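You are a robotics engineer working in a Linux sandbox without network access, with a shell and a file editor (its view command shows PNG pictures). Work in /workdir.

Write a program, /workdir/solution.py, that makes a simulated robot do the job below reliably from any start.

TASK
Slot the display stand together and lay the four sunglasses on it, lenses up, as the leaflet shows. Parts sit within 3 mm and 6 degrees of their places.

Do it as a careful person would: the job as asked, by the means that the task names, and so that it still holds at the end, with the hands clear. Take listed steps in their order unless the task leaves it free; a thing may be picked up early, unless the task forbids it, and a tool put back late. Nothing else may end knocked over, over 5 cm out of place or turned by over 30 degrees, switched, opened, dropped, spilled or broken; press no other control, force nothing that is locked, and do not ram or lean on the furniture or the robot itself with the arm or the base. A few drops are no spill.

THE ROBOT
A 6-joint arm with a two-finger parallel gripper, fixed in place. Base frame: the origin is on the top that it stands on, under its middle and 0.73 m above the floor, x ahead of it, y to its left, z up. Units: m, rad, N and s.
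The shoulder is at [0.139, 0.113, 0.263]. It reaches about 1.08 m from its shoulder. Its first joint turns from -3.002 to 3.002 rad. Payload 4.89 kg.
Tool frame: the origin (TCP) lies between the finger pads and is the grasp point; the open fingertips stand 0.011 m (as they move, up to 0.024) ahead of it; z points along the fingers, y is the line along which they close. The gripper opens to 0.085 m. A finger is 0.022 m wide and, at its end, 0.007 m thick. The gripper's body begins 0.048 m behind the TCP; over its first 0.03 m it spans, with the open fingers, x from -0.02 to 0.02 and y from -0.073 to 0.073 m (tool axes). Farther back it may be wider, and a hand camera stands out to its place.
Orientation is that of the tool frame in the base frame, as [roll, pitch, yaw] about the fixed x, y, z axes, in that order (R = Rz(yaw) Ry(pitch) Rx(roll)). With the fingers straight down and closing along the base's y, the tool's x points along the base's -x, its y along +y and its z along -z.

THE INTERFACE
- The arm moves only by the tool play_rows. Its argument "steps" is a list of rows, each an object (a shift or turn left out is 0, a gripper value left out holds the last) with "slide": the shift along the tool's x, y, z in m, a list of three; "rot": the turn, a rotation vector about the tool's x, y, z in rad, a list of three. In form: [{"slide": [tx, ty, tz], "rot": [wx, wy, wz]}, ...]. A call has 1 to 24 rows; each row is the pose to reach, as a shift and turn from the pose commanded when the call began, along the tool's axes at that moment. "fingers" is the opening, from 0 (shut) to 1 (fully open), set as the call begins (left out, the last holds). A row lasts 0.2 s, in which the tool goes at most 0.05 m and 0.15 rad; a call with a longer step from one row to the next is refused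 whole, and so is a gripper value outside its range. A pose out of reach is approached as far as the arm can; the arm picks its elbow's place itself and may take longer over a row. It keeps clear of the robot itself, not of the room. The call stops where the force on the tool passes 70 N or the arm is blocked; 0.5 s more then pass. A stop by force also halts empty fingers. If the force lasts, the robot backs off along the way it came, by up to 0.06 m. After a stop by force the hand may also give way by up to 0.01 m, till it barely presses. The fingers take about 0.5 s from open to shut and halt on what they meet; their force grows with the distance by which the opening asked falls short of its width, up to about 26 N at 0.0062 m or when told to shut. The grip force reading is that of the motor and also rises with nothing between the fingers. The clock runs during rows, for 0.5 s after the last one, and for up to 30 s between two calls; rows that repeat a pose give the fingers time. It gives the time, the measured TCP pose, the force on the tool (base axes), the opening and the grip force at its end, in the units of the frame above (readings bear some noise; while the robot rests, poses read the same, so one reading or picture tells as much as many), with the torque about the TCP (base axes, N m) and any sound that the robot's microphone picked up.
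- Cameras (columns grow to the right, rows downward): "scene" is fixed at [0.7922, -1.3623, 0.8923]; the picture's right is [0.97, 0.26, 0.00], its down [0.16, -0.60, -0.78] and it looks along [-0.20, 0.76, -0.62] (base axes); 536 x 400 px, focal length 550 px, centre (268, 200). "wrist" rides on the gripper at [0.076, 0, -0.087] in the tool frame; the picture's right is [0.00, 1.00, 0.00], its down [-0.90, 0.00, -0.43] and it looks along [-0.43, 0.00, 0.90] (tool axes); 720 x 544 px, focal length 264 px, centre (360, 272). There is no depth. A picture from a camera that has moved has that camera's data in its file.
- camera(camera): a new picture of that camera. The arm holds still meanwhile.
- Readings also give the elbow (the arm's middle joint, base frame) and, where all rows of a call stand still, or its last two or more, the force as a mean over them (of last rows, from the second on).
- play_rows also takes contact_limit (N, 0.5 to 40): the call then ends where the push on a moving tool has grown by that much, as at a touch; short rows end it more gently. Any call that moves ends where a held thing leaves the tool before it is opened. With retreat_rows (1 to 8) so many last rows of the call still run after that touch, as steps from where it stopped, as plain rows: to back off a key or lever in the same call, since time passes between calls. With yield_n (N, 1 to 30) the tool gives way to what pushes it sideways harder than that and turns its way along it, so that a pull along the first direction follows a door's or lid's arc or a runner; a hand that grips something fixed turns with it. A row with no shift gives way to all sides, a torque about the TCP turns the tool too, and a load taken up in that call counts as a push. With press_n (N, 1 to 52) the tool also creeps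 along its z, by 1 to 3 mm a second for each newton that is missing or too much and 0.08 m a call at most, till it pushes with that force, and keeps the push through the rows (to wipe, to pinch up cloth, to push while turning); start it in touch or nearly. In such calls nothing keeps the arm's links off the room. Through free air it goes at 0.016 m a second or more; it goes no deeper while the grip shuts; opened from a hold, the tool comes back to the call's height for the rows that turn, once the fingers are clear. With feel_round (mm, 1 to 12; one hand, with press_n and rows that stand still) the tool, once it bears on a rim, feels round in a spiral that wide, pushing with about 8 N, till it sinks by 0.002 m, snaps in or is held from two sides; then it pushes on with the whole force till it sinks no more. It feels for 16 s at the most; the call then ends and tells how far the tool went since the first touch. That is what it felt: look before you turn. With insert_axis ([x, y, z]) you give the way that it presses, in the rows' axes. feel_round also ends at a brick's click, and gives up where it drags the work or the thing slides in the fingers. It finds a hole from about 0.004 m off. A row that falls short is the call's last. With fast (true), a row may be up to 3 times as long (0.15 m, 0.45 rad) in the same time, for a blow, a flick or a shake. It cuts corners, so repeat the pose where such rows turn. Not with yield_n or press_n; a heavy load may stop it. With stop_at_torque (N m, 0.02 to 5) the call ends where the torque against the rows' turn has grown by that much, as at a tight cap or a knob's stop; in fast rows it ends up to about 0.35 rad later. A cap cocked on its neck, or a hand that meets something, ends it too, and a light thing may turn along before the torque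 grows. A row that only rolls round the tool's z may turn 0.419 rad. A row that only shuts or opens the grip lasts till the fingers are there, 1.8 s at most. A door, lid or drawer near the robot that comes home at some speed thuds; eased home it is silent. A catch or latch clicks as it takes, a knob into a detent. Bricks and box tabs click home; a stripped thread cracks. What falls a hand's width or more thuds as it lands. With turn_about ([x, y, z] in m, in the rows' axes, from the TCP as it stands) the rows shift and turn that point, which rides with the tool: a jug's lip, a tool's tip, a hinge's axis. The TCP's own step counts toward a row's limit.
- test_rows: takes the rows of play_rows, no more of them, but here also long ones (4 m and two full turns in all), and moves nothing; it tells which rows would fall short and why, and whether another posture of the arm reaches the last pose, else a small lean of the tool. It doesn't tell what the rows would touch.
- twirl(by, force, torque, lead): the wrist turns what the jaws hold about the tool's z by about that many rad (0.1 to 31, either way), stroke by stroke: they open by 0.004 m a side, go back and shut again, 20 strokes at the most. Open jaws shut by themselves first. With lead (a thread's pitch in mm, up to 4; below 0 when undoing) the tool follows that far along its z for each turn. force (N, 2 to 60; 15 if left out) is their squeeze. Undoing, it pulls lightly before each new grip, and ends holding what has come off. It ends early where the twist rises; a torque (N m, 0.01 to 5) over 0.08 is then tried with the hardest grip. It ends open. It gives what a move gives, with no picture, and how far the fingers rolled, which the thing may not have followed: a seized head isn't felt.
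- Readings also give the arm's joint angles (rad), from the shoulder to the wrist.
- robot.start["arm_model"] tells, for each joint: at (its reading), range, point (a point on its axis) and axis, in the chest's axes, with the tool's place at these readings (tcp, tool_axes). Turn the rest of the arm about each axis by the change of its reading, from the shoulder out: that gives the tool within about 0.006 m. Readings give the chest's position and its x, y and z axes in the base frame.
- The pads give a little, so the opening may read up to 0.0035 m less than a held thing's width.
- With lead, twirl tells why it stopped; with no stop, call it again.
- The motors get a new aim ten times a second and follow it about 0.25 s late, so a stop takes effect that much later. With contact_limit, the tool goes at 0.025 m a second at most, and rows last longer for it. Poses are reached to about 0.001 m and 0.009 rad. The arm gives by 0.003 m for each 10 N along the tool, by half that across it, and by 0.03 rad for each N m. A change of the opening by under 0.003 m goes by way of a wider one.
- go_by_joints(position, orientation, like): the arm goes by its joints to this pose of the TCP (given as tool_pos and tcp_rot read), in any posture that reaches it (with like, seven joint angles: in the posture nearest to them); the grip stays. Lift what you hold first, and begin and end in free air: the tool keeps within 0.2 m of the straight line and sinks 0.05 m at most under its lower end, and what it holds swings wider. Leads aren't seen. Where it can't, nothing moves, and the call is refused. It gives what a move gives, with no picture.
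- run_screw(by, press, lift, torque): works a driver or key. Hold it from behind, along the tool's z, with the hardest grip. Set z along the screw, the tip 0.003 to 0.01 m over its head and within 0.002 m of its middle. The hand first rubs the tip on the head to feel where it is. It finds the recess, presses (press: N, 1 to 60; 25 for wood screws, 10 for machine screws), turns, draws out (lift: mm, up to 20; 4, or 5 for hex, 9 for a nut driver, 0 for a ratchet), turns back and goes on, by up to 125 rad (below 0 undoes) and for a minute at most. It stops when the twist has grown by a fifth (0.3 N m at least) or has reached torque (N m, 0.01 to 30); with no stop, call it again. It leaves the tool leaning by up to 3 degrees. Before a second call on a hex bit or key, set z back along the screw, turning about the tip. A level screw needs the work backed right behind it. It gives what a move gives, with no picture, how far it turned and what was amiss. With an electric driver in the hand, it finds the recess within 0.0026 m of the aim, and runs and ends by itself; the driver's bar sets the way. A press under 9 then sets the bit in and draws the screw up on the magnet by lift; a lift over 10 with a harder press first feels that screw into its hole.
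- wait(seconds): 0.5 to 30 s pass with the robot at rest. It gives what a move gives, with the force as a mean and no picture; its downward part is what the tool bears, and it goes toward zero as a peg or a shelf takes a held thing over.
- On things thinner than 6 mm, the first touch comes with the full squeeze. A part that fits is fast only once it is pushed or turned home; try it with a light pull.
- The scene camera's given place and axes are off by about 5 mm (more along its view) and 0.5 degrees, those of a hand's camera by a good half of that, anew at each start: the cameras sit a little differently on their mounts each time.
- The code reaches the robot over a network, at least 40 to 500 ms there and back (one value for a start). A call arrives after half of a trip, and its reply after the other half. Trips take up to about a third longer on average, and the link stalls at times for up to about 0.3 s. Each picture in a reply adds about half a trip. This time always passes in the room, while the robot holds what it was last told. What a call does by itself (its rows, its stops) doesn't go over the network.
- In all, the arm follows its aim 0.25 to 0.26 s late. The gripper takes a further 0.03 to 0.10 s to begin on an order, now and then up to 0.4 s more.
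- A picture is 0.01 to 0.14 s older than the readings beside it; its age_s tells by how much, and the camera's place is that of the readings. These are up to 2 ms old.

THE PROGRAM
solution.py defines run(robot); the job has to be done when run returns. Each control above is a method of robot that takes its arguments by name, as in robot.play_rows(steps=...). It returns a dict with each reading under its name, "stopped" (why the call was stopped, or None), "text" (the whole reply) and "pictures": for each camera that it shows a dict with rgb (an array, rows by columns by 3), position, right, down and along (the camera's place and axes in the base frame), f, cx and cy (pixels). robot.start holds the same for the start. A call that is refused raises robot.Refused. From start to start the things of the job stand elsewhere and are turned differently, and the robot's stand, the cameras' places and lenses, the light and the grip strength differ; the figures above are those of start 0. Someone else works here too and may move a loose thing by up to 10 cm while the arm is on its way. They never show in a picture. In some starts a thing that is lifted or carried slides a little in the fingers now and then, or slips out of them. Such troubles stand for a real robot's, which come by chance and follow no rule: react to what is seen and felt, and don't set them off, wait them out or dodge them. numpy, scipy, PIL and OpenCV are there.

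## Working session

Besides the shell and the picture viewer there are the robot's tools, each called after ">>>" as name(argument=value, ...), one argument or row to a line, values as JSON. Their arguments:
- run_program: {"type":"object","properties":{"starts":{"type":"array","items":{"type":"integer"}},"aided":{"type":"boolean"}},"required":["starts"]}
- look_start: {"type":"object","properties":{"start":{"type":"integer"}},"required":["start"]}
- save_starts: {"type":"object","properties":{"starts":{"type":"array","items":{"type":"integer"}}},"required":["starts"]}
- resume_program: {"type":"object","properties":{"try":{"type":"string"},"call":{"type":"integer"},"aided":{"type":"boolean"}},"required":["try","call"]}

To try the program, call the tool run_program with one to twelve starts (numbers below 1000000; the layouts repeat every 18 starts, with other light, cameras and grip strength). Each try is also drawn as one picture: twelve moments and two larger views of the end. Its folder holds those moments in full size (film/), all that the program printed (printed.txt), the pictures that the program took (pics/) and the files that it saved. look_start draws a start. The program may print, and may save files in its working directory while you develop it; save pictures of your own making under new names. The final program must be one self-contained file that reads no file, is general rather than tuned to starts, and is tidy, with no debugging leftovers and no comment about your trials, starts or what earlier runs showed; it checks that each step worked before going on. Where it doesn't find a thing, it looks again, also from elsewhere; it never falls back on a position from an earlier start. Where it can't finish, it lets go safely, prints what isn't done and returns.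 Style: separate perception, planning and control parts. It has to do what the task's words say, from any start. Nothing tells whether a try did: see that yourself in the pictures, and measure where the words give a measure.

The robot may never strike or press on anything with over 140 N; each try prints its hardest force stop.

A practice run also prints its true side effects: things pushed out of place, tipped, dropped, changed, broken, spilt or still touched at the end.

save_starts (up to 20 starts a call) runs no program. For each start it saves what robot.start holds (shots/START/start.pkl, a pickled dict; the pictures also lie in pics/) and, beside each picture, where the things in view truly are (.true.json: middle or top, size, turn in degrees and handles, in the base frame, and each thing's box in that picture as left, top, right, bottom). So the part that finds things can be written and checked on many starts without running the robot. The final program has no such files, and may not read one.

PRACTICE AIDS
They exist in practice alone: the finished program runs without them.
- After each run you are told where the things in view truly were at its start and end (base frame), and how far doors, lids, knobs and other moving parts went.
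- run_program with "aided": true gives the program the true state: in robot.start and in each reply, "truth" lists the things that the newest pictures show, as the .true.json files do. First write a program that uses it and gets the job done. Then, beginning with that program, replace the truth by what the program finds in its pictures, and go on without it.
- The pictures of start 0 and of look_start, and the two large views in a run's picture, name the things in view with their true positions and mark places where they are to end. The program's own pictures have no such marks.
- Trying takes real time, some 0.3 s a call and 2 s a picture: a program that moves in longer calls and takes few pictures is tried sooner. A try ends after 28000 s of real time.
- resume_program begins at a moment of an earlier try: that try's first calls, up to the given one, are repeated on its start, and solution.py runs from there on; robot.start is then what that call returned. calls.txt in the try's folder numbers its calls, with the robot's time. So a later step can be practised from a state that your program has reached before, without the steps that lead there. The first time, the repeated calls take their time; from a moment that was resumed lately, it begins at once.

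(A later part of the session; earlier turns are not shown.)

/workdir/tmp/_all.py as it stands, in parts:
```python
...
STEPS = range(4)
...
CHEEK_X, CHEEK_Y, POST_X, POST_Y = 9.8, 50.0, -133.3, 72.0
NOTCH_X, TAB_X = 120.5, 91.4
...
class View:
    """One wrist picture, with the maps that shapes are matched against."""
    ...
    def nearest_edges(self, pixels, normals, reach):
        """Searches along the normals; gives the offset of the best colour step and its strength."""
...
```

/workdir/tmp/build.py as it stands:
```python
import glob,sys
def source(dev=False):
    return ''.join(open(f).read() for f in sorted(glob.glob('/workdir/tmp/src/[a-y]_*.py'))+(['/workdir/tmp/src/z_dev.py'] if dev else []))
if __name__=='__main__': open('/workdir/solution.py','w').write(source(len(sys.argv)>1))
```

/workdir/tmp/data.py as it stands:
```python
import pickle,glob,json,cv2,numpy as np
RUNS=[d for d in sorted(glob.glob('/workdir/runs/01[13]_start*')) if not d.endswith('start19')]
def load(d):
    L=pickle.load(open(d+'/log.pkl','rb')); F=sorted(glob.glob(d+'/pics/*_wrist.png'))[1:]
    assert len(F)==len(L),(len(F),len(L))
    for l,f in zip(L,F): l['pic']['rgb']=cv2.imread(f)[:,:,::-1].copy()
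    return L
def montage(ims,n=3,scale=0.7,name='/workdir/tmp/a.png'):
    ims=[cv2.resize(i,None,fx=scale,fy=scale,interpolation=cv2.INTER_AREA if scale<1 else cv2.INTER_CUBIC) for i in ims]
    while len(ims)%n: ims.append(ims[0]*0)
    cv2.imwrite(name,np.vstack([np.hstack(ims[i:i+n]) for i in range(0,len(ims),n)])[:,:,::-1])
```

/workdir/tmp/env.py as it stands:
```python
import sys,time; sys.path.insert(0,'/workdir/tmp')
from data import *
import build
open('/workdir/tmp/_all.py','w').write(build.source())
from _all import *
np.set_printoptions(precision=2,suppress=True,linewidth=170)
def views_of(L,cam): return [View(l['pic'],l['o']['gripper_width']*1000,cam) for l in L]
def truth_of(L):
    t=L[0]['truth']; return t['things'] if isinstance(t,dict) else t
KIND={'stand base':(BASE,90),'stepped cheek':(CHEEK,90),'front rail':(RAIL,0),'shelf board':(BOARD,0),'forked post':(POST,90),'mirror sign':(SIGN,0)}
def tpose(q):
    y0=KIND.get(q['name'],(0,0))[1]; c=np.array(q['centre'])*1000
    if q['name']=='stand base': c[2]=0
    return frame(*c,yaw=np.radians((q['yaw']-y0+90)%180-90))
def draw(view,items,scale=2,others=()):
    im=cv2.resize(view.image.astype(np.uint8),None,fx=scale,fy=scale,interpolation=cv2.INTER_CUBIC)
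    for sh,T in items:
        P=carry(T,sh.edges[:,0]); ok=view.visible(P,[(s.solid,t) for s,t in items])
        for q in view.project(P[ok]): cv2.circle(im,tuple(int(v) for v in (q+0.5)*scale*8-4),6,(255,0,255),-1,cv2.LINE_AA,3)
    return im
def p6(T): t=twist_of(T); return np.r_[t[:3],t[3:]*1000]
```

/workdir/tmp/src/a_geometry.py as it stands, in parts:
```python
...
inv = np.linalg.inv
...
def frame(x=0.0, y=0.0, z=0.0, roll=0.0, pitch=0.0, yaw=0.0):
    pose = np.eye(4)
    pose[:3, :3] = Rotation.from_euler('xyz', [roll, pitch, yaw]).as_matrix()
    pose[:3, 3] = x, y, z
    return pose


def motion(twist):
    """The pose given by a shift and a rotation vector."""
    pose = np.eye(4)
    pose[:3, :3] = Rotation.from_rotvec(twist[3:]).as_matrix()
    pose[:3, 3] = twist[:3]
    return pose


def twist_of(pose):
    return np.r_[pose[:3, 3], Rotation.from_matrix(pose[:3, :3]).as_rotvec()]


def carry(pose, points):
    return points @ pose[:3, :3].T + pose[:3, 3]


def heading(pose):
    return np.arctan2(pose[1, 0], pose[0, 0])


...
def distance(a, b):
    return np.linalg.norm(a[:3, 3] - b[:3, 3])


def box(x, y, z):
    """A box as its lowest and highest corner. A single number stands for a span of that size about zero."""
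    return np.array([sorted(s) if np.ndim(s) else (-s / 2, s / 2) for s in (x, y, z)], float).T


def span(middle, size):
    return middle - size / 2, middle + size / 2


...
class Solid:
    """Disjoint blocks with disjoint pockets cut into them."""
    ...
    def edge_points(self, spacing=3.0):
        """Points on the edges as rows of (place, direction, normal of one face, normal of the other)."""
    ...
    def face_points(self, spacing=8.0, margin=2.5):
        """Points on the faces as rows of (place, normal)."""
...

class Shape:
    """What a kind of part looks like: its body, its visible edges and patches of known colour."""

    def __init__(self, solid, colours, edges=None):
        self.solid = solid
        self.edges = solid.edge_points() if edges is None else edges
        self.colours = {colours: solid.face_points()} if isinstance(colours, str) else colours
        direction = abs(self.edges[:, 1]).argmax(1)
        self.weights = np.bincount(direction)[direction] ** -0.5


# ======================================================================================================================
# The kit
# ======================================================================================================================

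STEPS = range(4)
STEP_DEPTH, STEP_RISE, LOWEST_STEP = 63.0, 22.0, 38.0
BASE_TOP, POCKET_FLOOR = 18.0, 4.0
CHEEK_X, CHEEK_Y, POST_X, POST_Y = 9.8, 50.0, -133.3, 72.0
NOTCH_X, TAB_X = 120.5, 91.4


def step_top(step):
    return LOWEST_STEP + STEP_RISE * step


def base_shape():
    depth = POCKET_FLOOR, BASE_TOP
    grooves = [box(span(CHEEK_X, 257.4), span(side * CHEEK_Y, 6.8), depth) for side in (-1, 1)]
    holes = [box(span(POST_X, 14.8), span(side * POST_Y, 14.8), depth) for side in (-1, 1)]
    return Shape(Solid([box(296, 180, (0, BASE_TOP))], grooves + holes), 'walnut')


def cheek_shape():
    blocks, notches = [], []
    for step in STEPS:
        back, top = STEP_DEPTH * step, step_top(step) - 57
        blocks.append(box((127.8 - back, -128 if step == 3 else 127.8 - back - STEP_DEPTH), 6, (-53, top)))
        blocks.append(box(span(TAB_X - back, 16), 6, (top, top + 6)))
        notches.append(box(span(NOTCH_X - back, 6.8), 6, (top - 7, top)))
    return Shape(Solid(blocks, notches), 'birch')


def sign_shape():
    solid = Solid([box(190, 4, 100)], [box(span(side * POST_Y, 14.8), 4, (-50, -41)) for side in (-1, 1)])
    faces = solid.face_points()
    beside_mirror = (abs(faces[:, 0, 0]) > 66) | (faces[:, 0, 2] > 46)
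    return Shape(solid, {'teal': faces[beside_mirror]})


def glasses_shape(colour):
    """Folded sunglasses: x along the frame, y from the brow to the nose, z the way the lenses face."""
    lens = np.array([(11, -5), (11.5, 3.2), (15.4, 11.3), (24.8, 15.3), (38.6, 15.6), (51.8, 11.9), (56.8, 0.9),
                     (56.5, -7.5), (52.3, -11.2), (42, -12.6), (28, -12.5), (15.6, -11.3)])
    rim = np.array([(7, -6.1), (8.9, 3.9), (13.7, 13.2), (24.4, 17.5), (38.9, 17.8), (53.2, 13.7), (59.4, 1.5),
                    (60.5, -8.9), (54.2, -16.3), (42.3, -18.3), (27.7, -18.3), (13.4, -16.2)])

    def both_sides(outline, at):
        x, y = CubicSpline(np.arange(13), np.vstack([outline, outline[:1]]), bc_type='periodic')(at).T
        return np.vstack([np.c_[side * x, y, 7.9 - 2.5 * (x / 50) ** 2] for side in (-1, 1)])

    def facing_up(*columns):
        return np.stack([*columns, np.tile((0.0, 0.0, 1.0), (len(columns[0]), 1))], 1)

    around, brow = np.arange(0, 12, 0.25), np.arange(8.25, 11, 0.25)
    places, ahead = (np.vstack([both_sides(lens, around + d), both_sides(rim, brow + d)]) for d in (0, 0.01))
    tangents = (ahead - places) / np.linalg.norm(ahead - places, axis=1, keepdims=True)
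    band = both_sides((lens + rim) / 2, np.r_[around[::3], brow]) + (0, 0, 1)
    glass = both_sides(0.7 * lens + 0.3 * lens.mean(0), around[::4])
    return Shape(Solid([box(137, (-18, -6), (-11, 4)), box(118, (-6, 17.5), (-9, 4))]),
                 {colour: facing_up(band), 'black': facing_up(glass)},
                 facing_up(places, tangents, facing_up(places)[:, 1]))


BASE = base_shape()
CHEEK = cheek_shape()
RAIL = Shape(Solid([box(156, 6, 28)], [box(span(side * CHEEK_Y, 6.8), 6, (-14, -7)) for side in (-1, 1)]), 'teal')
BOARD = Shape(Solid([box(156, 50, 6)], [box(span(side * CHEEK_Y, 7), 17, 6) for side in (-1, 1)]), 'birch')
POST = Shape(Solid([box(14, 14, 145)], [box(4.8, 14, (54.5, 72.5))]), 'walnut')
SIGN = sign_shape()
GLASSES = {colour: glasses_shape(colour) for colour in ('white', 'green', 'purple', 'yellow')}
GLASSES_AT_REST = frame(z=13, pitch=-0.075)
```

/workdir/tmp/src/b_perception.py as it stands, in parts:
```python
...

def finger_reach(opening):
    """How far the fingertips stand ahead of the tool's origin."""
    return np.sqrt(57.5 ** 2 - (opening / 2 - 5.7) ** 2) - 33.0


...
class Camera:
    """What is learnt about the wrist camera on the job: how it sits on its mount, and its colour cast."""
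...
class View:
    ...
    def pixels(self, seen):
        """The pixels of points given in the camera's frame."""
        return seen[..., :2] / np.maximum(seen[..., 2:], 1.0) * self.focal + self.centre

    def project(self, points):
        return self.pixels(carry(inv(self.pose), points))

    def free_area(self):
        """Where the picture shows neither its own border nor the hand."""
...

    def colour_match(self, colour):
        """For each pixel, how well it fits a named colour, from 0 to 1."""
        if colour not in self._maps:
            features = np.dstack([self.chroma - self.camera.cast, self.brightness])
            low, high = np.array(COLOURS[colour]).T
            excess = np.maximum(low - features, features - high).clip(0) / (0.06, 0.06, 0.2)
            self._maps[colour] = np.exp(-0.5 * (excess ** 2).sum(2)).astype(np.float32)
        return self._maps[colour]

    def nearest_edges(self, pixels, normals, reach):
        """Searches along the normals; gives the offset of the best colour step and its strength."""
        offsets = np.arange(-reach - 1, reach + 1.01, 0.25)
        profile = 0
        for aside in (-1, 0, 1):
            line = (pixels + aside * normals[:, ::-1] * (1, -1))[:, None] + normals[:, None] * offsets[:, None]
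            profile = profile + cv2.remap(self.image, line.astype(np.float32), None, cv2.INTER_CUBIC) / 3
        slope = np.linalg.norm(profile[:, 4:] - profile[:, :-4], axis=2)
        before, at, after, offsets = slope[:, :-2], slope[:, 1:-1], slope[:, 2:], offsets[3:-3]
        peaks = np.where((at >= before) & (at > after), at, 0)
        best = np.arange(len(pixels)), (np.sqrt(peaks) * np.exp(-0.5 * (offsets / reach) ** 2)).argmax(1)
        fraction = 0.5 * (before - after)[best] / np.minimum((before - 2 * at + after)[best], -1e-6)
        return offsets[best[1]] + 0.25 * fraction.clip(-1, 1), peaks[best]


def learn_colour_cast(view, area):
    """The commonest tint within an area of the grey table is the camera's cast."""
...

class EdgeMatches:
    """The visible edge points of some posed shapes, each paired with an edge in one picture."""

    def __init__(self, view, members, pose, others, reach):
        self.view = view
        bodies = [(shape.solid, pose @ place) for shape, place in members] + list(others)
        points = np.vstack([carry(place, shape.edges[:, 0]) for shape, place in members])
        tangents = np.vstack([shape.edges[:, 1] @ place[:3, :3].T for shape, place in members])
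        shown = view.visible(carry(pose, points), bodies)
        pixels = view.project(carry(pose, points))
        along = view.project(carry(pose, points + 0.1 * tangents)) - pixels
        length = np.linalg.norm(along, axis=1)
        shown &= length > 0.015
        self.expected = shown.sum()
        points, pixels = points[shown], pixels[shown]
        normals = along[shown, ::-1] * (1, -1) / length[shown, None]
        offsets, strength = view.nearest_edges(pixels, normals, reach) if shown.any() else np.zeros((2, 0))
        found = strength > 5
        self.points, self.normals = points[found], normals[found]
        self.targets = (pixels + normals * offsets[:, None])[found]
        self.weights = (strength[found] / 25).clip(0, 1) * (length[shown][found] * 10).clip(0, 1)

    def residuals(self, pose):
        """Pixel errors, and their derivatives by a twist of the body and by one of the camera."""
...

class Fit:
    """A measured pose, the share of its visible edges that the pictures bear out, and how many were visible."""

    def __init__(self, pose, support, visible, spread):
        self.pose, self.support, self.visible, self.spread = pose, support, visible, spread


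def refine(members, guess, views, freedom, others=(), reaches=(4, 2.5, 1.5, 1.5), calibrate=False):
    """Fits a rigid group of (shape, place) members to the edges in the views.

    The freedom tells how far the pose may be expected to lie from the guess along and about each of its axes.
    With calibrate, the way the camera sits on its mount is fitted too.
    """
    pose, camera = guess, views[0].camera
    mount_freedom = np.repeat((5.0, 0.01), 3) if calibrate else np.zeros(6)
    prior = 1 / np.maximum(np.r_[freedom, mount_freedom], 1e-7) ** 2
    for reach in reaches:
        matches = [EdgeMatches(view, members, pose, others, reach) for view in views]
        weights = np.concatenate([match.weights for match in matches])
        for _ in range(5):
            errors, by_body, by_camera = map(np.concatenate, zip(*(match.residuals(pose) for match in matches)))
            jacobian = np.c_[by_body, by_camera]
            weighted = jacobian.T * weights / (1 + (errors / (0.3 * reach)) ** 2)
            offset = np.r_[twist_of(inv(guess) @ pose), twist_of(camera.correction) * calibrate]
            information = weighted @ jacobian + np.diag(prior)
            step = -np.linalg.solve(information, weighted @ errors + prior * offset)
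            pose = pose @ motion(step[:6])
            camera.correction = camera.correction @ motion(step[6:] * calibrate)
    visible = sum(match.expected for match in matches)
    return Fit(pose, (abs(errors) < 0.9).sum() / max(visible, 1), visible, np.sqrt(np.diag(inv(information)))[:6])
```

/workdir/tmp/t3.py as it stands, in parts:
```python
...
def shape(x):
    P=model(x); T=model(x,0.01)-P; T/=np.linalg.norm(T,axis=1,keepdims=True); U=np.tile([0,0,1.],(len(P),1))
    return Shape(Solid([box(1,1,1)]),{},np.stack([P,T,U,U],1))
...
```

```bash
cd /workdir/tmp; python - <<'E'
s=open('src/a_geometry.py').read()
a=s.index('class Shape:'); b=s.index('# ====',a)
s=s[:a]+'''class Shape:
    """What a thing looks like: its bodies as (solid, place) pairs, its edges, and patches of known colour."""

    def __init__(self, bodies, edges, patches):
        self.bodies, self.edges, self.patches = bodies, edges, patches

    @classmethod
    def plain(cls, solid, colour):
        return cls([(solid, np.eye(4))], solid.edge_points(), {colour: solid.face_points()})

    @classmethod
    def join(cls, shapes):
        colours = {colour for shape in shapes for colour in shape.patches}
        return cls([body for shape in shapes for body in shape.bodies], np.vstack([shape.edges for shape in shapes]),
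                   {c: np.vstack([shape.patches[c] for shape in shapes if c in shape.patches]) for c in colours})

    def at(self, pose):
        def moved(rows):
            rows = rows @ pose[:3, :3].T
            rows[:, 0] += pose[:3, 3]
            return rows

        return Shape([(solid, pose @ place) for solid, place in self.bodies], moved(self.edges),
                     {colour: moved(rows) for colour, rows in self.patches.items()})


'''+s[b:]
s=s.replace("return Shape(Solid([box(296","return Shape.plain(Solid([box(296").replace("return Shape(Solid(blocks, notches)","return Shape.plain(Solid(blocks, notches)")
s=s.replace("return Shape(solid, {'teal': faces[beside_mirror]})","return Shape([(solid, np.eye(4))], solid.edge_points(), {'teal': faces[beside_mirror]})")
a=s.index("    return Shape(Solid([box(137"); b=s.index("\n\n\nBASE")
s=s[:a]+'''    solid = Solid([box(137, (-18, -6), (-11, 4)), box(118, (-6, 17.5), (-9, 4))])
    return Shape([(solid, np.eye(4))], facing_up(places, tangents, facing_up(places)[:, 1]),
                 {colour: facing_up(band), 'black': facing_up(glass)})'''+s[b:]
s=s.replace("RAIL = Shape(Solid([box(156, 6, 28)], [box(span(side * CHEEK_Y, 6.8), 6, (-14, -7)) for side in (-1, 1)]), 'teal')","RAIL = Shape.plain(Solid([box(156, 6, 28)], [box(span(s * CHEEK_Y, 6.8), 6, (-14, -7)) for s in (-1, 1)]), 'teal')")
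s=s.replace("BOARD = Shape(Solid([box(156, 50, 6)], [box(span(side * CHEEK_Y, 7), 17, 6) for side in (-1, 1)]), 'birch')","BOARD = Shape.plain(Solid([box(156, 50, 6)], [box(span(s * CHEEK_Y, 7), 17, 6) for s in (-1, 1)]), 'birch')")
s=s.replace("POST = Shape(","POST = Shape.plain(")
s=s.replace('''def twist_of(pose):''','''def twist_of(pose):''')
s=s.replace('''    """The pose given by a shift and a rotation vector."""
    pose = np.eye(4)
    pose[:3, :3] = Rotation.from_rotvec(twist[3:]).as_matrix()
    pose[:3, 3] = twist[:3]
    return pose''','''    """The pose given by a shift and a rotation vector, or one for each row of them."""
    twist = np.asarray(twist, float)
    pose = np.tile(np.eye(4), (*twist.shape[:-1], 1, 1))
    pose[..., :3, :3] = Rotation.from_rotvec(twist[..., 3:]).as_matrix()
    pose[..., :3, 3] = twist[..., :3]
    return pose''')
open('src/a_geometry.py','w').write(s)

s=open('src/b_perception.py').read()
s=s.replace('''

def finger_reach''','''
# Ranges of log(red / green), log(blue / green) and log brightness, all relative to the grey table.
COLOURS = {
    'walnut': ((0.15, 0.38), (-0.33, -0.04), (-1.1, 0.0)),
    'birch': ((-0.04, 0.2), (-0.45, -0.17), (-0.4, 1.2)),
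    'teal': ((-1.1, -0.22), (-0.1, 0.12), (-1.3, 0.5)),
    'black': ((-0.12, 0.1), (-0.06, 0.22), (-3.0, -0.7)),
    'white': ((-0.06, 0.06), (-0.06, 0.06), (0.25, 1.5)),
    'green': ((-1.2, -0.3), (-0.7, -0.2), (-0.6, 0.6)),
    'purple': ((0.1, 0.6), (0.3, 1.1), (-0.6, 0.7)),
    'yellow': ((0.08, 0.36), (-2.0, -0.62), (-0.5, 1.2)),
}


def finger_reach''',1)
a=s.index("    def colour_match"); b=s.index("    def nearest_edges")
s=s[:a]+'''    def colour_match(self, colour, slack=0):
        """For each pixel, how well one within so many pixels of it fits a named colour, from 0 to 1."""
        if (colour, slack) not in self._maps:
            if slack:
                match = cv2.dilate(self.colour_match(colour), np.ones((2 * slack + 1,) * 2, np.uint8))
            else:
                features = np.dstack([self.chroma - self.camera.cast, self.brightness])
                low, high = np.array(COLOURS[colour]).T
                excess = np.maximum(low - features, features - high).clip(0) / (0.05, 0.05, 0.15)
                match = np.exp(-0.5 * (excess ** 2).sum(2)).astype(np.float32)
            self._maps[colour, slack] = match
        return self._maps[colour, slack]

'''+s[b:]
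a=s.index("class EdgeMatches"); b=s.index("        shown = view.visible(carry(pose, points), bodies)")
s=s[:a]+'''class EdgeMatches:
    """The visible edge points of a posed shape, each paired with an edge in one picture."""

    def __init__(self, view, shape, pose, others, reach):
        self.view = view
        bodies = [(solid, pose @ place) for solid, place in shape.bodies] + list(others)
        points, tangents = shape.edges[:, 0], shape.edges[:, 1]
'''+s[b:]
a=s.index("class Fit:")
s=s[:a]+'''class Fit:
    """A measured pose, with the shares of the visible edges and patches that the pictures bear out."""

    def __init__(self, pose, support, tint, visible):
        self.pose, self.support, self.tint, self.visible = pose, support, tint, visible
        self.score = support * tint if visible >= 25 else 0.0


def tint_share(shape, pose, views, others):
    """The share of the visible patches that have the right colour, for the colour that does worst."""
    placed, shares = shape.at(pose), []
    for colour, rows in placed.patches.items():
        matches = []
        for view in views:
            sight = view.pose[:3, 3] - rows[:, 0]
            points = rows[(sight * rows[:, 1]).sum(1) > 0.25 * np.linalg.norm(sight, axis=1), 0]
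            points = points[view.visible(points, placed.bodies + list(others))]
            matches += list(view.colour_match(colour)[view.index(view.project(points))])
        shares.append((sum(matches) + 0.5) / (len(matches) + 1))
    return min(shares)


def refine(shape, guess, views, freedom, others=(), reaches=(3, 2, 1.5), calibrate=False):
    """Fits a shape to the edges in the views.

    The freedom tells how far the pose may be expected to lie from the guess along and about each of its axes.
    With calibrate, the way the camera sits on its mount is fitted too.
    """
    pose, camera = guess, views[0].camera
    mount_freedom = np.repeat((5.0, 0.01), 3) if calibrate else np.zeros(6)
    prior = 1 / np.maximum(np.r_[freedom, mount_freedom], 1e-7) ** 2
    for reach in reaches:
        matches = [EdgeMatches(view, shape, pose, others, reach) for view in views]
        weights = np.concatenate([match.weights for match in matches])
        for _ in range(5):
            errors, by_body, by_camera = map(np.concatenate, zip(*(match.residuals(pose) for match in matches)))
            jacobian = np.c_[by_body, by_camera]
            weighted = jacobian.T * weights / (1 + (errors / (0.3 * reach)) ** 2)
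            offset = np.r_[twist_of(inv(guess) @ pose), twist_of(camera.correction) * calibrate]
            step = -np.linalg.solve(weighted @ jacobian + np.diag(prior), weighted @ errors + prior * offset)
            pose = pose @ motion(step[:6])
            camera.correction = camera.correction @ motion(step[6:] * calibrate)
    visible = sum(match.expected for match in matches)
    return Fit(pose, (abs(errors) < 1).sum() / max(visible, 1), tint_share(shape, pose, views, others), visible)


def thinned(rows, count):
    return rows[np.random.default_rng(0).permutation(len(rows))[:count]].astype(np.float32)


def seen_from(view, poses, rows):
    """Rows of a point and some directions, in the camera's frame, for each of many poses."""
    relative = (inv(view.pose) @ poses).astype(np.float32)
    turned = [rows[:, k] @ relative[:, :3, :3].transpose(0, 2, 1) for k in range(rows.shape[1])]
    turned[0] += relative[:, None, :3, 3]
    return turned


def facing(points, normals):
    return (points * normals).sum(2) < 0


def colour_scores(shape, poses, views, tolerance):
    """For each pose, about what share of the patches fall on their colour."""
    scores = np.ones(len(poses))
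    for colour, rows in shape.patches.items():
        upward = rows[:, 1] @ poses[0, 2, :3]
        rows = np.vstack([thinned(rows[upward > 0.5], 14), thinned(rows[abs(upward) <= 0.5], 14)])
        total, count = 0.0, 2.0
        for view in views:
            points, normals = seen_from(view, poses, rows)
            index = view.index(view.pixels(points))
            shown = view.free_area()[index] & facing(points, normals)
            slack = int(0.5 * tolerance * view.focal / max(np.median(points[:, 0, 2]), 80) + 0.5)
            total, count = total + (view.colour_match(colour, slack)[index] * shown).sum(1), count + shown.sum(1)
        scores = np.minimum(scores, total / count)
    return scores


def edge_scores(shape, poses, views, tolerance):
    """For each pose, about what share of the edges fall near an edge that runs their way."""
    direction = abs(shape.edges[:, 1]).argmax(1)
    rows = np.vstack([thinned(shape.edges[direction == k], 60) for k in range(3)])
    total, count = 0.0, 20.0
    for view in views:
        points, tangents, *normals = seen_from(view, poses, rows)
        index = view.index(view.pixels(points))
        shown = view.free_area()[index] & (facing(points, normals[0]) | facing(points, normals[1]))
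        along = tangents[..., :2] * points[..., 2:] - points[..., :2] * tangents[..., 2:]
        across = (along[..., 1] - 1j * along[..., 0]) ** 2
        aligned = (view.edge_angle[index] * across.conj()).real / (abs(across) + 1e-6)
        slack = 0.7 + 0.5 * tolerance * view.focal / np.maximum(points[..., 2], 40)
        near = np.exp(-0.5 * (view.edge_distance[index] / slack) ** 2)
        total, count = total + (near * aligned.clip(0) ** 2 * shown).sum(1), count + shown.sum(1)
    return total / count


def best_poses(shape, guess, views, extent, tolerance, count):
    """The best distinct poses on a grid about the guess, whose cells move the shape by about the tolerance."""
    points = shape.edges[:, 0]
    levers = [np.linalg.norm(np.delete(points, axis, 1), axis=1).max() for axis in range(3)]
    cell = tolerance / np.r_[1, 1, 1, np.multiply(levers, 0.7)]
    axes = [np.linspace(-size, size, 2 * int(np.ceil(size / step)) + 1) for size, step in zip(extent, cell)]
    twists = np.stack(np.meshgrid(*axes), -1).reshape(-1, 6)

    def scored(function, twists):
        chunks = np.array_split(twists, len(twists) // 4000 + 1)
        return np.concatenate([function(shape, guess @ motion(chunk), views, tolerance) for chunk in chunks])

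    scores = scored(colour_scores, twists)
    keep = np.argsort(-scores)[:6000]
    twists, scores = twists[keep], scores[keep] * scored(edge_scores, twists[keep])
    found = []
    while len(found) < count and scores.max() > 0:
        best = twists[scores.argmax()]
        found.append(guess @ motion(best))
        scores[(abs(twists - best) < 2.5 * cell).all(1)] = 0
    return found, cell * (np.array(extent) > 0)


def search(shape, guess, views, extent, others=(), count=2, freedom=None):
    """Fits of a shape within an extent along and about the axes of a guess, the best first."""
    extent = np.array(extent, float)
    tolerance = np.clip(extent[:3].max() / 6, 1.2, 7)
    poses, cell = best_poses(shape, guess, views, extent, tolerance, count)
    fits = []
    for pose in poses:
        if tolerance > 2:
            pose, = best_poses(shape, pose, views, 1.2 * cell, tolerance / 3.5, 1)[0] or [pose]
        fits.append(refine(shape, pose, views, extent if freedom is None else freedom, others))
    return sorted(fits, key=lambda fit: -fit.score)
'''
open('src/b_perception.py','w').write(s)
s=open('env.py').read()
s=s.replace("[(s.solid,t) for s,t in items])","[b for s,t in items for b in s.at(t).bodies])")
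open('env.py','w').write(s)
E
cat > t5.py <<'E'
from env import *
import pickle
C=pickle.load(open('cal.pkl','rb')); I4=np.eye(4); SLAB=[(Solid([box(4000,4000,(0,19))]),I4)]
for d in RUNS[int(sys.argv[1]):int(sys.argv[2])]:
    L=load(d); cam=Camera(); V=views_of(L,cam); T=truth_of(L); learn_colour_cast(V[0],((200,-750),(550,-50)))
    t=time.time(); F=search(BASE,frame(400,-400),V[:1],(220,300,0,0,0,np.pi),count=6); B=C[d][2]
    print(d[-2:],'base',round(time.time()-t,1),[(round(f.score,2),int(distance(f.pose,B)),round(heading(f.pose),1)) for f in F[:3]])
    cam.correction=C[d][0]; W=[V[0],V[4],V[5]]
    for name,sh,z,n,oth in (('stepped cheek',CHEEK,57,2,SLAB),('front rail',RAIL,18,4,SLAB),('shelf board',BOARD,15,4,()),('forked post',POST,74.5,2,SLAB),('mirror sign',SIGN,54,1,SLAB))+tuple((c+' sunglasses',GLASSES[c].at(GLASSES_AT_REST),0,1,()) for c in GLASSES):
        t=time.time(); F=search(sh,frame(400,-370,z),W,(260,470,0,0,0,0.45),oth,count=2*n+3)
        G=[]
        for f in F:
            if all(distance(f.pose,g.pose)>12 for g in G): G.append(f)
        tr=[tpose(q) for q in T if q['name']==name]
        print('   ',name,round(time.time()-t,1),' '.join(f"{f.support:.2f}*{f.tint:.2f}@{min([np.linalg.norm((f.pose-q)[:2,3]) for q in tr]+[999]):.0f}" for f in G[:n+1]))
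E
python t5.py 0 4
```

```text
18 base 1.4 [(np.float64(0.8), 5, np.float64(-0.0)), (np.float64(0.75), 5, np.float64(3.1)), (np.float64(0.75), 5, np.float64(3.1))]
    stepped cheek 1.7 0.95*0.98@0 0.94*0.83@1 0.62*0.85@34
    front rail 1.5 0.99*0.97@1 0.98*0.98@1 0.97*0.98@1 0.98*0.97@0 0.92*0.89@17
    shelf board 1.5 0.97*1.00@1 0.97*1.00@80 0.88*1.00@0 0.94*0.78@1 0.81*0.89@30
    forked post 0.7 0.95*0.96@1 0.97*0.49@1 0.80*0.58@16
    mirror sign 1.2 0.96*0.77@1 0.65*0.67@649
    white sunglasses 0.9 0.93*0.87@0 0.65*0.35@72
    green sunglasses 0.9 0.98*0.90@1 0.59*0.35@68
    purple sunglasses 0.9 0.97*0.88@0 0.56*0.34@69
    yellow sunglasses 0.9 0.99*0.78@999 0.48*0.40@999
20 base 1.4 [(np.float64(0.99), 6, np.float64(-0.0)), (np.float64(0.93), 6, np.float64(3.1)), (np.float64(0.93), 6, np.float64(3.1))]
    stepped cheek 1.6 0.97*1.00@1 0.93*0.96@0 0.63*0.95@16
    front rail 1.4 1.00*0.98@0 1.00*0.98@1 0.99*0.96@1 0.97*0.97@1 0.92*0.91@16
    shelf board 1.5 0.99*1.00@80 0.94*1.00@0 0.94*0.98@0 0.91*0.99@0 0.82*0.90@30
    forked post 0.7 0.98*0.97@1 0.83*0.93@0 0.72*0.74@16
    mirror sign 1.1 0.91*0.85@1 0.54*0.71@682
    white sunglasses 0.9 0.97*0.98@1 0.43*0.42@68
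    green sunglasses 0.9 0.97*0.86@1 0.55*0.33@68
    purple sunglasses 0.9 0.96*0.85@0 0.57*0.40@71
    yellow sunglasses 0.9 1.00*0.78@999 0.47*0.40@999
21 base 1.4 [(np.float64(0.9), 6, np.float64(0.1)), (np.float64(0.88), 6, np.float64(-3.1)), (np.float64(0.88), 6, np.float64(-3.1))]
    stepped cheek 1.7 0.98*1.00@0 0.94*0.80@1 0.61*0.89@38
    front rail 1.5 0.98*0.99@0 0.98*0.99@1 0.98*0.98@1 0.98*0.98@1 0.90*0.91@42
    shelf board 1.4 0.99*0.99@0 0.89*0.99@0 0.88*1.00@0 0.88*1.00@80 0.77*0.89@30
    forked post 0.7 0.96*0.96@1 0.96*0.94@1 0.56*0.71@14
    mirror sign 1.2 0.98*0.84@2 0.67*0.58@19
    white sunglasses 0.9 0.92*0.95@0 0.53*0.39@68
    green sunglasses 0.9 0.95*0.86@0 0.60*0.42@68
    purple sunglasses 0.9 0.95*0.80@0 0.53*0.35@69
    yellow sunglasses 0.9 0.99*0.85@999 0.80*0.70@999
22 base 1.4 [(np.float64(0.99), 6, np.float64(-0.1)), (np.float64(0.93), 6, np.float64(3.1)), (np.float64(0.93), 6, np.float64(3.1))]
    stepped cheek 1.7 0.94*0.99@1 0.93*0.82@1 0.54*0.85@12
    front rail 1.6 0.99*0.99@1 0.99*0.98@1 0.98*0.98@1 0.99*0.97@1 0.89*0.91@40
    shelf board 1.6 0.88*0.95@1 0.76*0.85@31 0.66*0.82@62 0.64*0.78@87 0.59*0.80@26
    forked post 0.8 0.91*0.89@1 0.84*0.91@1 0.69*0.70@16
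    mirror sign 1.3 0.96*0.85@2 0.72*0.57@684
    white sunglasses 1.1 0.80*0.97@1 0.51*0.41@67
    green sunglasses 1.0 0.95*0.83@1 0.61*0.32@67
    purple sunglasses 1.0 0.99*0.64@1 0.44*0.31@68
    yellow sunglasses 0.9 0.98*0.71@999 0.58*0.32@999
```

```bash
cd /workdir/tmp; python - <<'E'
s=open('src/b_perception.py').read()
s=s.replace("""    keep = np.argsort(-scores)[:6000]
    twists, scores = twists[keep], scores[keep] * scored(edge_scores, twists[keep])
""","""    keep = np.argsort(-scores)[:np.clip((scores > 0.4).sum(), 2000, 30000)]
    twists, scores = twists[keep], np.sqrt(scores[keep]) * scored(edge_scores, twists[keep])
""")
s=s.replace("thinned(shape.edges[direction == k], 60)","thinned(shape.edges[direction == k], 40)")
s=s.replace("'birch': ((-0.04, 0.2), (-0.45, -0.17), (-0.4, 1.2))","'birch': ((-0.06, 0.2), (-0.45, -0.12), (-0.4, 1.2))")
s=s.replace("""        self.expected = shown.sum()
""","""        direction = abs(tangents[shown]).argmax(1)
        shares = np.bincount(direction)[direction] ** -0.5
        self.visible, self.all_shares = shown.sum(), shares.sum()
""")
s=s.replace("self.points, self.normals = points[found], normals[found]","self.points, self.normals, self.shares = points[found], normals[found], shares[found]")
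s=s.replace("""    visible = sum(match.expected for match in matches)
    return Fit(pose, (abs(errors) < 1).sum() / max(visible, 1), tint_share(shape, pose, views, others), visible)""","""    borne_out = np.concatenate([match.shares for match in matches]) @ (abs(errors) < 1)
    support = borne_out / max(sum(match.all_shares for match in matches), 1)
    return Fit(pose, support, tint_share(shape, pose, views, others), sum(match.visible for match in matches))""")
open('src/b_perception.py','w').write(s)
s=open('t5.py').read()
s=s.replace("""print('   ',name,round(time.time()-t,1),' '.join(f"{f.support:.2f}*{f.tint:.2f}@{min([np.linalg.norm((f.pose-q)[:2,3]) for q in tr]+[999]):.0f}" for f in G[:n+1]))""","""print(name.split()[0 if 'sung' in name else 1][:5],f"{G[n-1].score:.2f}/{G[n].score if len(G)>n else 0:.2f}@{sorted(min([np.linalg.norm((f.pose-q)[:2,3]) for q in tr]+[0]*(not tr)) for f in G[:n])[-1-(sh is BOARD)]:.0f}",end=' ')
    print(round(time.time()-t0))""").replace("t=time.time(); F=search(BASE","t0=t=time.time(); F=search(BASE").replace("""print(d[-2:],'base',round(time.time()-t,1),[(round(f.score,2),int(distance(f.pose,B)),round(heading(f.pose),1)) for f in F[:3]])""","""print(d[-2:],' '.join(f'{f.score:.2f}@{distance(f.pose,B):.0f},{heading(f.pose):.0f}' for f in F[:2]),end=' ')""")
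open('t5.py','w').write(s)
E
(OMP_NUM_THREADS=1 python t5.py 0 9 > o1.txt & sleep 2; OMP_NUM_THREADS=1 python t5.py 9 17 > o2.txt; wait); cat o1.txt o2.txt
python - <<'E'
from env import *
import pickle
L=pickle.load(open('../runs/009_start0/log.pkl','rb'))
ims=[L[6]['pic']['rgb'],L[7]['pic']['rgb']]+[cv2.imread(f'../runs/003_start0/pics/{k:03d}_wrist.png')[:,:,::-1] for k in (16,23)]
montage([i[:420] for i in ims],2,1.2)
E
```

```text
18 0.79@5,-0 0.74@5,3 cheek 0.78/0.53@1 rail 0.89/0.79@1 board 0.86/0.73@1 post 0.47/0.43@1 sign 0.71/0.43@1 white 0.81/0.23@0 green 0.88/0.24@1 purpl 0.85/0.19@0 yello 0.77/0.20@0 11
20 0.99@7,-0 0.91@7,3 cheek 0.89/0.60@1 rail 0.88/0.76@1 board 0.88/0.74@0 post 0.79/0.55@1 sign 0.75/0.39@1 white 0.95/0.17@1 green 0.84/0.18@1 purpl 0.82/0.24@0 yello 0.78/0.19@0 11
21 0.84@6,-3 0.84@6,-3 cheek 0.75/0.52@1 rail 0.89/0.74@1 board 0.86/0.69@0 post 0.70/0.43@1 sign 0.79/0.31@2 white 0.88/0.18@0 green 0.82/0.25@0 purpl 0.76/0.20@0 yello 0.84/0.56@0 11
22 0.99@6,-0 0.92@6,3 cheek 0.76/0.45@1 rail 0.93/0.82@1 board 0.75/0.68@1 post 0.60/0.52@11 sign 0.78/0.38@2 white 0.79/0.25@1 green 0.79/0.18@1 purpl 0.64/0.14@1 yello 0.70/0.21@0 11
23 1.00@3,0 0.93@3,-3 cheek 0.80/0.41@0 rail 0.92/0.77@2 board 0.88/0.70@0 post 0.68/0.34@1 sign 0.75/0.38@1 white 0.84/0.22@1 green 0.71/0.16@1 purpl 0.73/0.17@0 yello 0.63/0.21@0 12
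24 0.97@4,0 0.88@4,-3 cheek 0.88/0.55@1 rail 0.84/0.82@1 board 0.88/0.72@1 post 0.81/0.28@1 sign 0.77/0.29@1 white 0.78/0.21@0 green 0.80/0.19@1 purpl 0.74/0.16@0 yello 0.69/0.24@0 11
25 0.79@6,0 0.71@6,-3 cheek 0.83/0.48@1 rail 0.87/0.78@1 board 0.88/0.72@1 post 0.82/0.32@1 sign 0.77/0.41@1 white 0.94/0.25@0 green 0.83/0.28@0 purpl 0.78/0.17@0 yello 0.76/0.24@0 11
26 0.89@2,3 0.89@2,3 cheek 0.86/0.56@1 rail 0.94/0.81@2 board 0.86/0.69@1 post 0.89/0.40@2 sign 0.62/0.27@2 white 0.93/0.29@0 green 0.81/0.19@1 purpl 0.87/0.17@0 yello 0.78/0.16@0 11
27 1.00@2,-0 0.92@2,3 cheek 0.75/0.52@1 rail 0.95/0.80@1 board 0.90/0.69@1 post 0.87/0.45@1 sign 0.76/0.31@1 white 0.96/0.20@0 green 0.79/0.33@0 purpl 0.87/0.18@1 yello 0.76/0.16@0 11
28 0.87@2,0 0.78@2,-3 cheek 0.82/0.49@0 rail 0.93/0.78@2 board 0.85/0.75@1 post 0.83/0.46@0 sign 0.75/0.22@1 white 0.92/0.20@1 green 0.79/0.17@0 purpl 0.82/0.26@1 yello 0.78/0.27@0 12
29 0.99@3,0 0.90@3,-3 cheek 0.45/0.36@14 rail 0.92/0.87@1 board 0.90/0.73@1 post 0.55/0.47@10 sign 0.76/0.32@1 white 0.82/0.15@1 green 0.71/0.33@1 purpl 0.67/0.15@1 yello 0.71/0.67@0 11
30 0.99@4,-0 0.90@4,3 cheek 0.78/0.50@1 rail 0.93/0.82@1 board 0.83/0.69@0 post 0.81/0.40@1 sign 0.72/0.26@2 white 0.92/0.22@1 green 0.83/0.21@0 purpl 0.84/0.22@0 yello 0.74/0.20@0 12
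31 1.00@2,-0 0.91@2,3 cheek 0.82/0.51@1 rail 0.92/0.77@1 board 0.84/0.73@1 post 0.80/0.33@0 sign 0.77/0.36@1 white 0.89/0.23@1 green 0.74/0.20@0 purpl 0.72/0.26@1 yello 0.61/0.16@0 12
32 0.96@3,0 0.87@3,-3 cheek 0.84/0.38@0 rail 0.79/0.72@4 board 0.85/0.69@1 post 0.59/0.45@2 sign 0.76/0.26@2 white 0.86/0.16@1 green 0.67/0.25@1 purpl 0.63/0.18@0 yello 0.60/0.12@0 12
33 1.00@6,-0 0.91@6,3 cheek 0.67/0.45@0 rail 0.88/0.78@1 board 0.86/0.68@1 post 0.83/0.32@1 sign 0.71/0.40@2 white 0.96/0.20@1 green 0.86/0.20@0 purpl 0.74/0.17@1 yello 0.82/0.18@0 11
34 0.78@1,0 0.74@19,-3 cheek 0.70/0.48@1 rail 0.90/0.75@2 board 0.79/0.65@1 post 0.82/0.47@1 sign 0.75/0.37@2 white 0.90/0.31@1 green 0.78/0.35@1 purpl 0.79/0.15@1 yello 0.73/0.17@0 11
35 0.85@1,-0 0.78@1,3 cheek 0.77/0.48@1 rail 0.91/0.81@1 board 0.86/0.70@1 post 0.85/0.42@1 sign 0.75/0.41@1 white 0.80/0.30@0 green 0.80/0.18@1 purpl 0.74/0.16@1 yello 0.76/0.16@0 11
```

View /workdir/tmp/a.png

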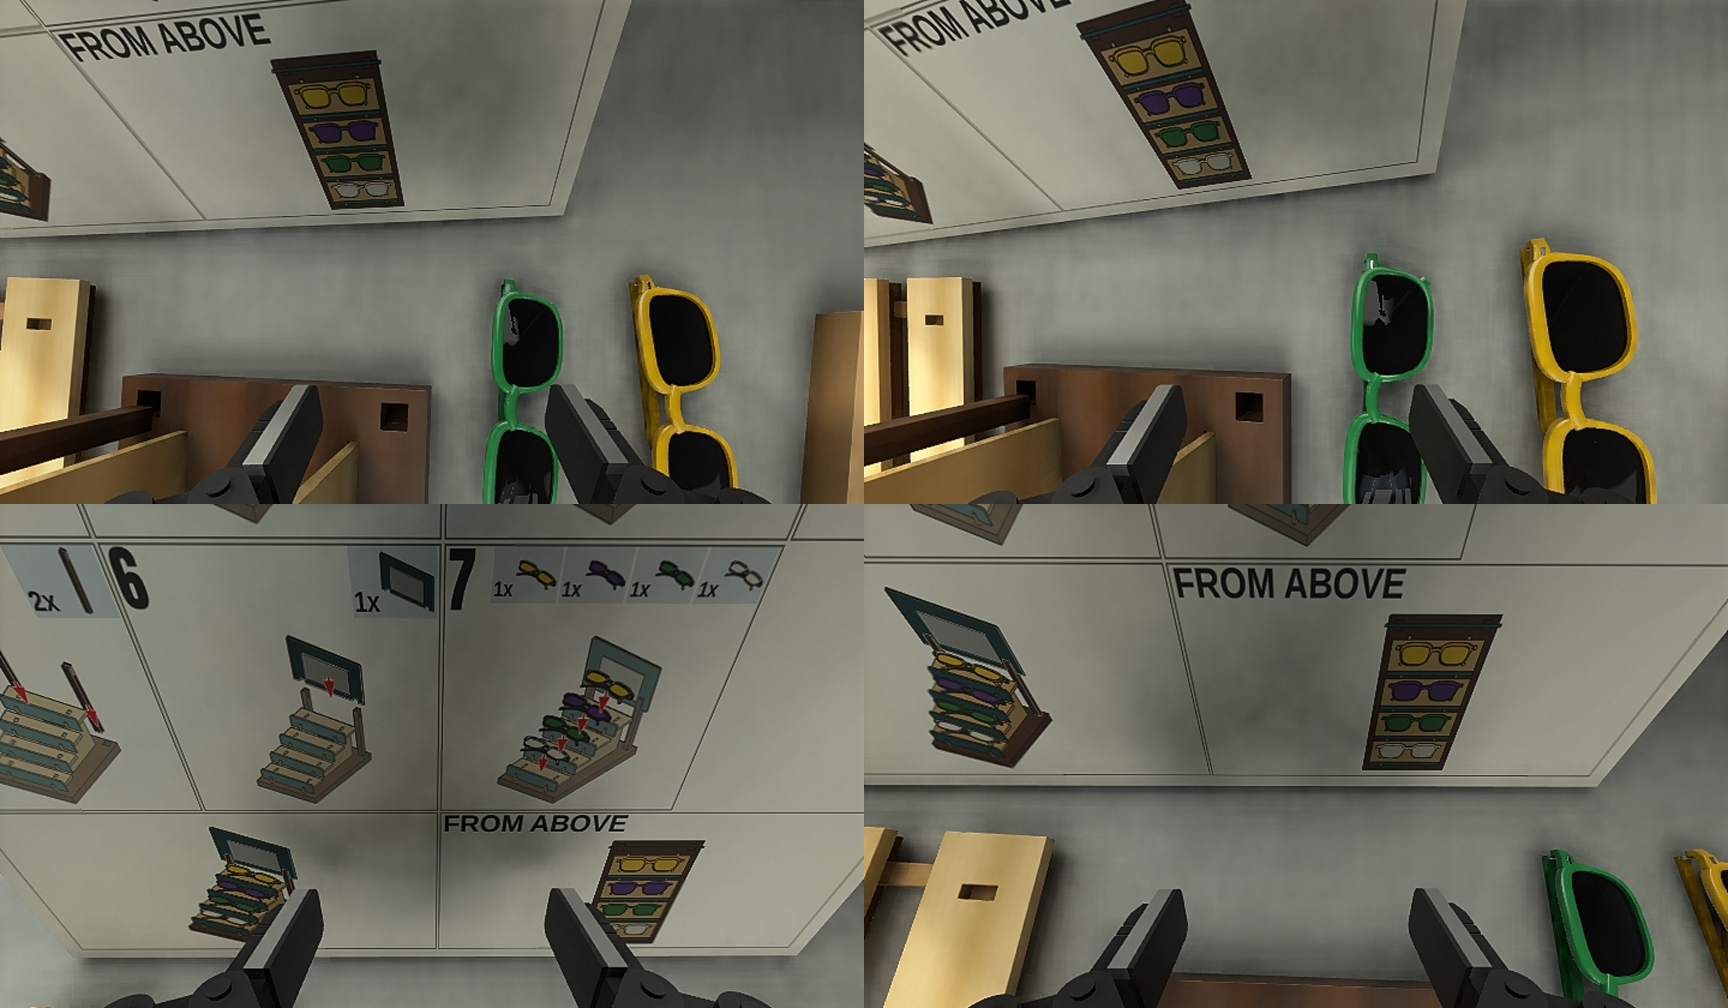

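```bash
cd /workdir/tmp; cat > t6.py <<'E'
from env import *
import pickle
L=pickle.load(open('../runs/009_start0/log.pkl','rb'))
src=[L[6]['pic']['rgb'],cv2.imread('../runs/003_start0/pics/023_wrist.png')[:,:,::-1].copy()]
cs=[np.array([(271,60),(377,51),(404,206),(332,209)])/1.2,(np.array([(1390,614),(1503,615),(1445,770),(1362,769)])-[864,504])/1.2]
ims=[]; k=3
for im,c in zip(src,cs):
    c=c-0.08; g=im.astype(np.float32)
    for it in range(4):
        lines=[]
        for i in range(4):
            a,b=c[i],c[(i+1)%4]; t=(b-a)/np.linalg.norm(b-a); n=np.array([-t[1],t[0]]); P=a+(b-a)*np.linspace(.15,.92,30)[:,None]
            class W: image=g
            o,s=View.nearest_edges(W,P,np.tile(n,(30,1)),2); Q=P+n*o[:,None]
            vx,vy,x0,y0=cv2.fitLine(Q.astype(np.float32),cv2.DIST_HUBER,0,.01,.01).ravel(); lines.append(np.cross([x0,y0,1],[x0+vx,y0+vy,1]))
        c=np.array([(lambda p:p[:2]/p[2])(np.cross(lines[i-1],lines[i])) for i in range(4)])
    to=lambda u,v:((v+110)*k,(u+160)*k)
    G=1.2
    H=cv2.getPerspectiveTransform(c.astype(np.float32),np.float32([to(-148-G,-90-G),to(-148-G,90+G),to(148+G,90+G),to(148+G,-90-G)]))
    w=np.clip(cv2.warpPerspective(im,H,(220*k,320*k),flags=cv2.INTER_LANCZOS4)*1.9,0,255).astype(np.uint8); ims.append(w.copy())
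    for s in STEPS:
        u=CHEEK_X+TAB_X-63*s
        for P in (carry(frame(u,0,0,yaw=-np.pi/2),GLASSES['white'].edges[:,0]),carry(frame(u,0,0,yaw=-np.pi/2),BOARD.edges[::2,0]),carry(frame(u+29.1,0,0,yaw=-np.pi/2),RAIL.edges[::3,0])):
            for p in P: cv2.circle(w,tuple(int(q) for q in to(p[0],p[1])),1,(255,0,255) if len(P)<130 else (0,255,255),-1)
    ims.append(w)
montage(ims[:2]+ims[3:],3,1)
E
python t6.py
```

```text
(no output)
```

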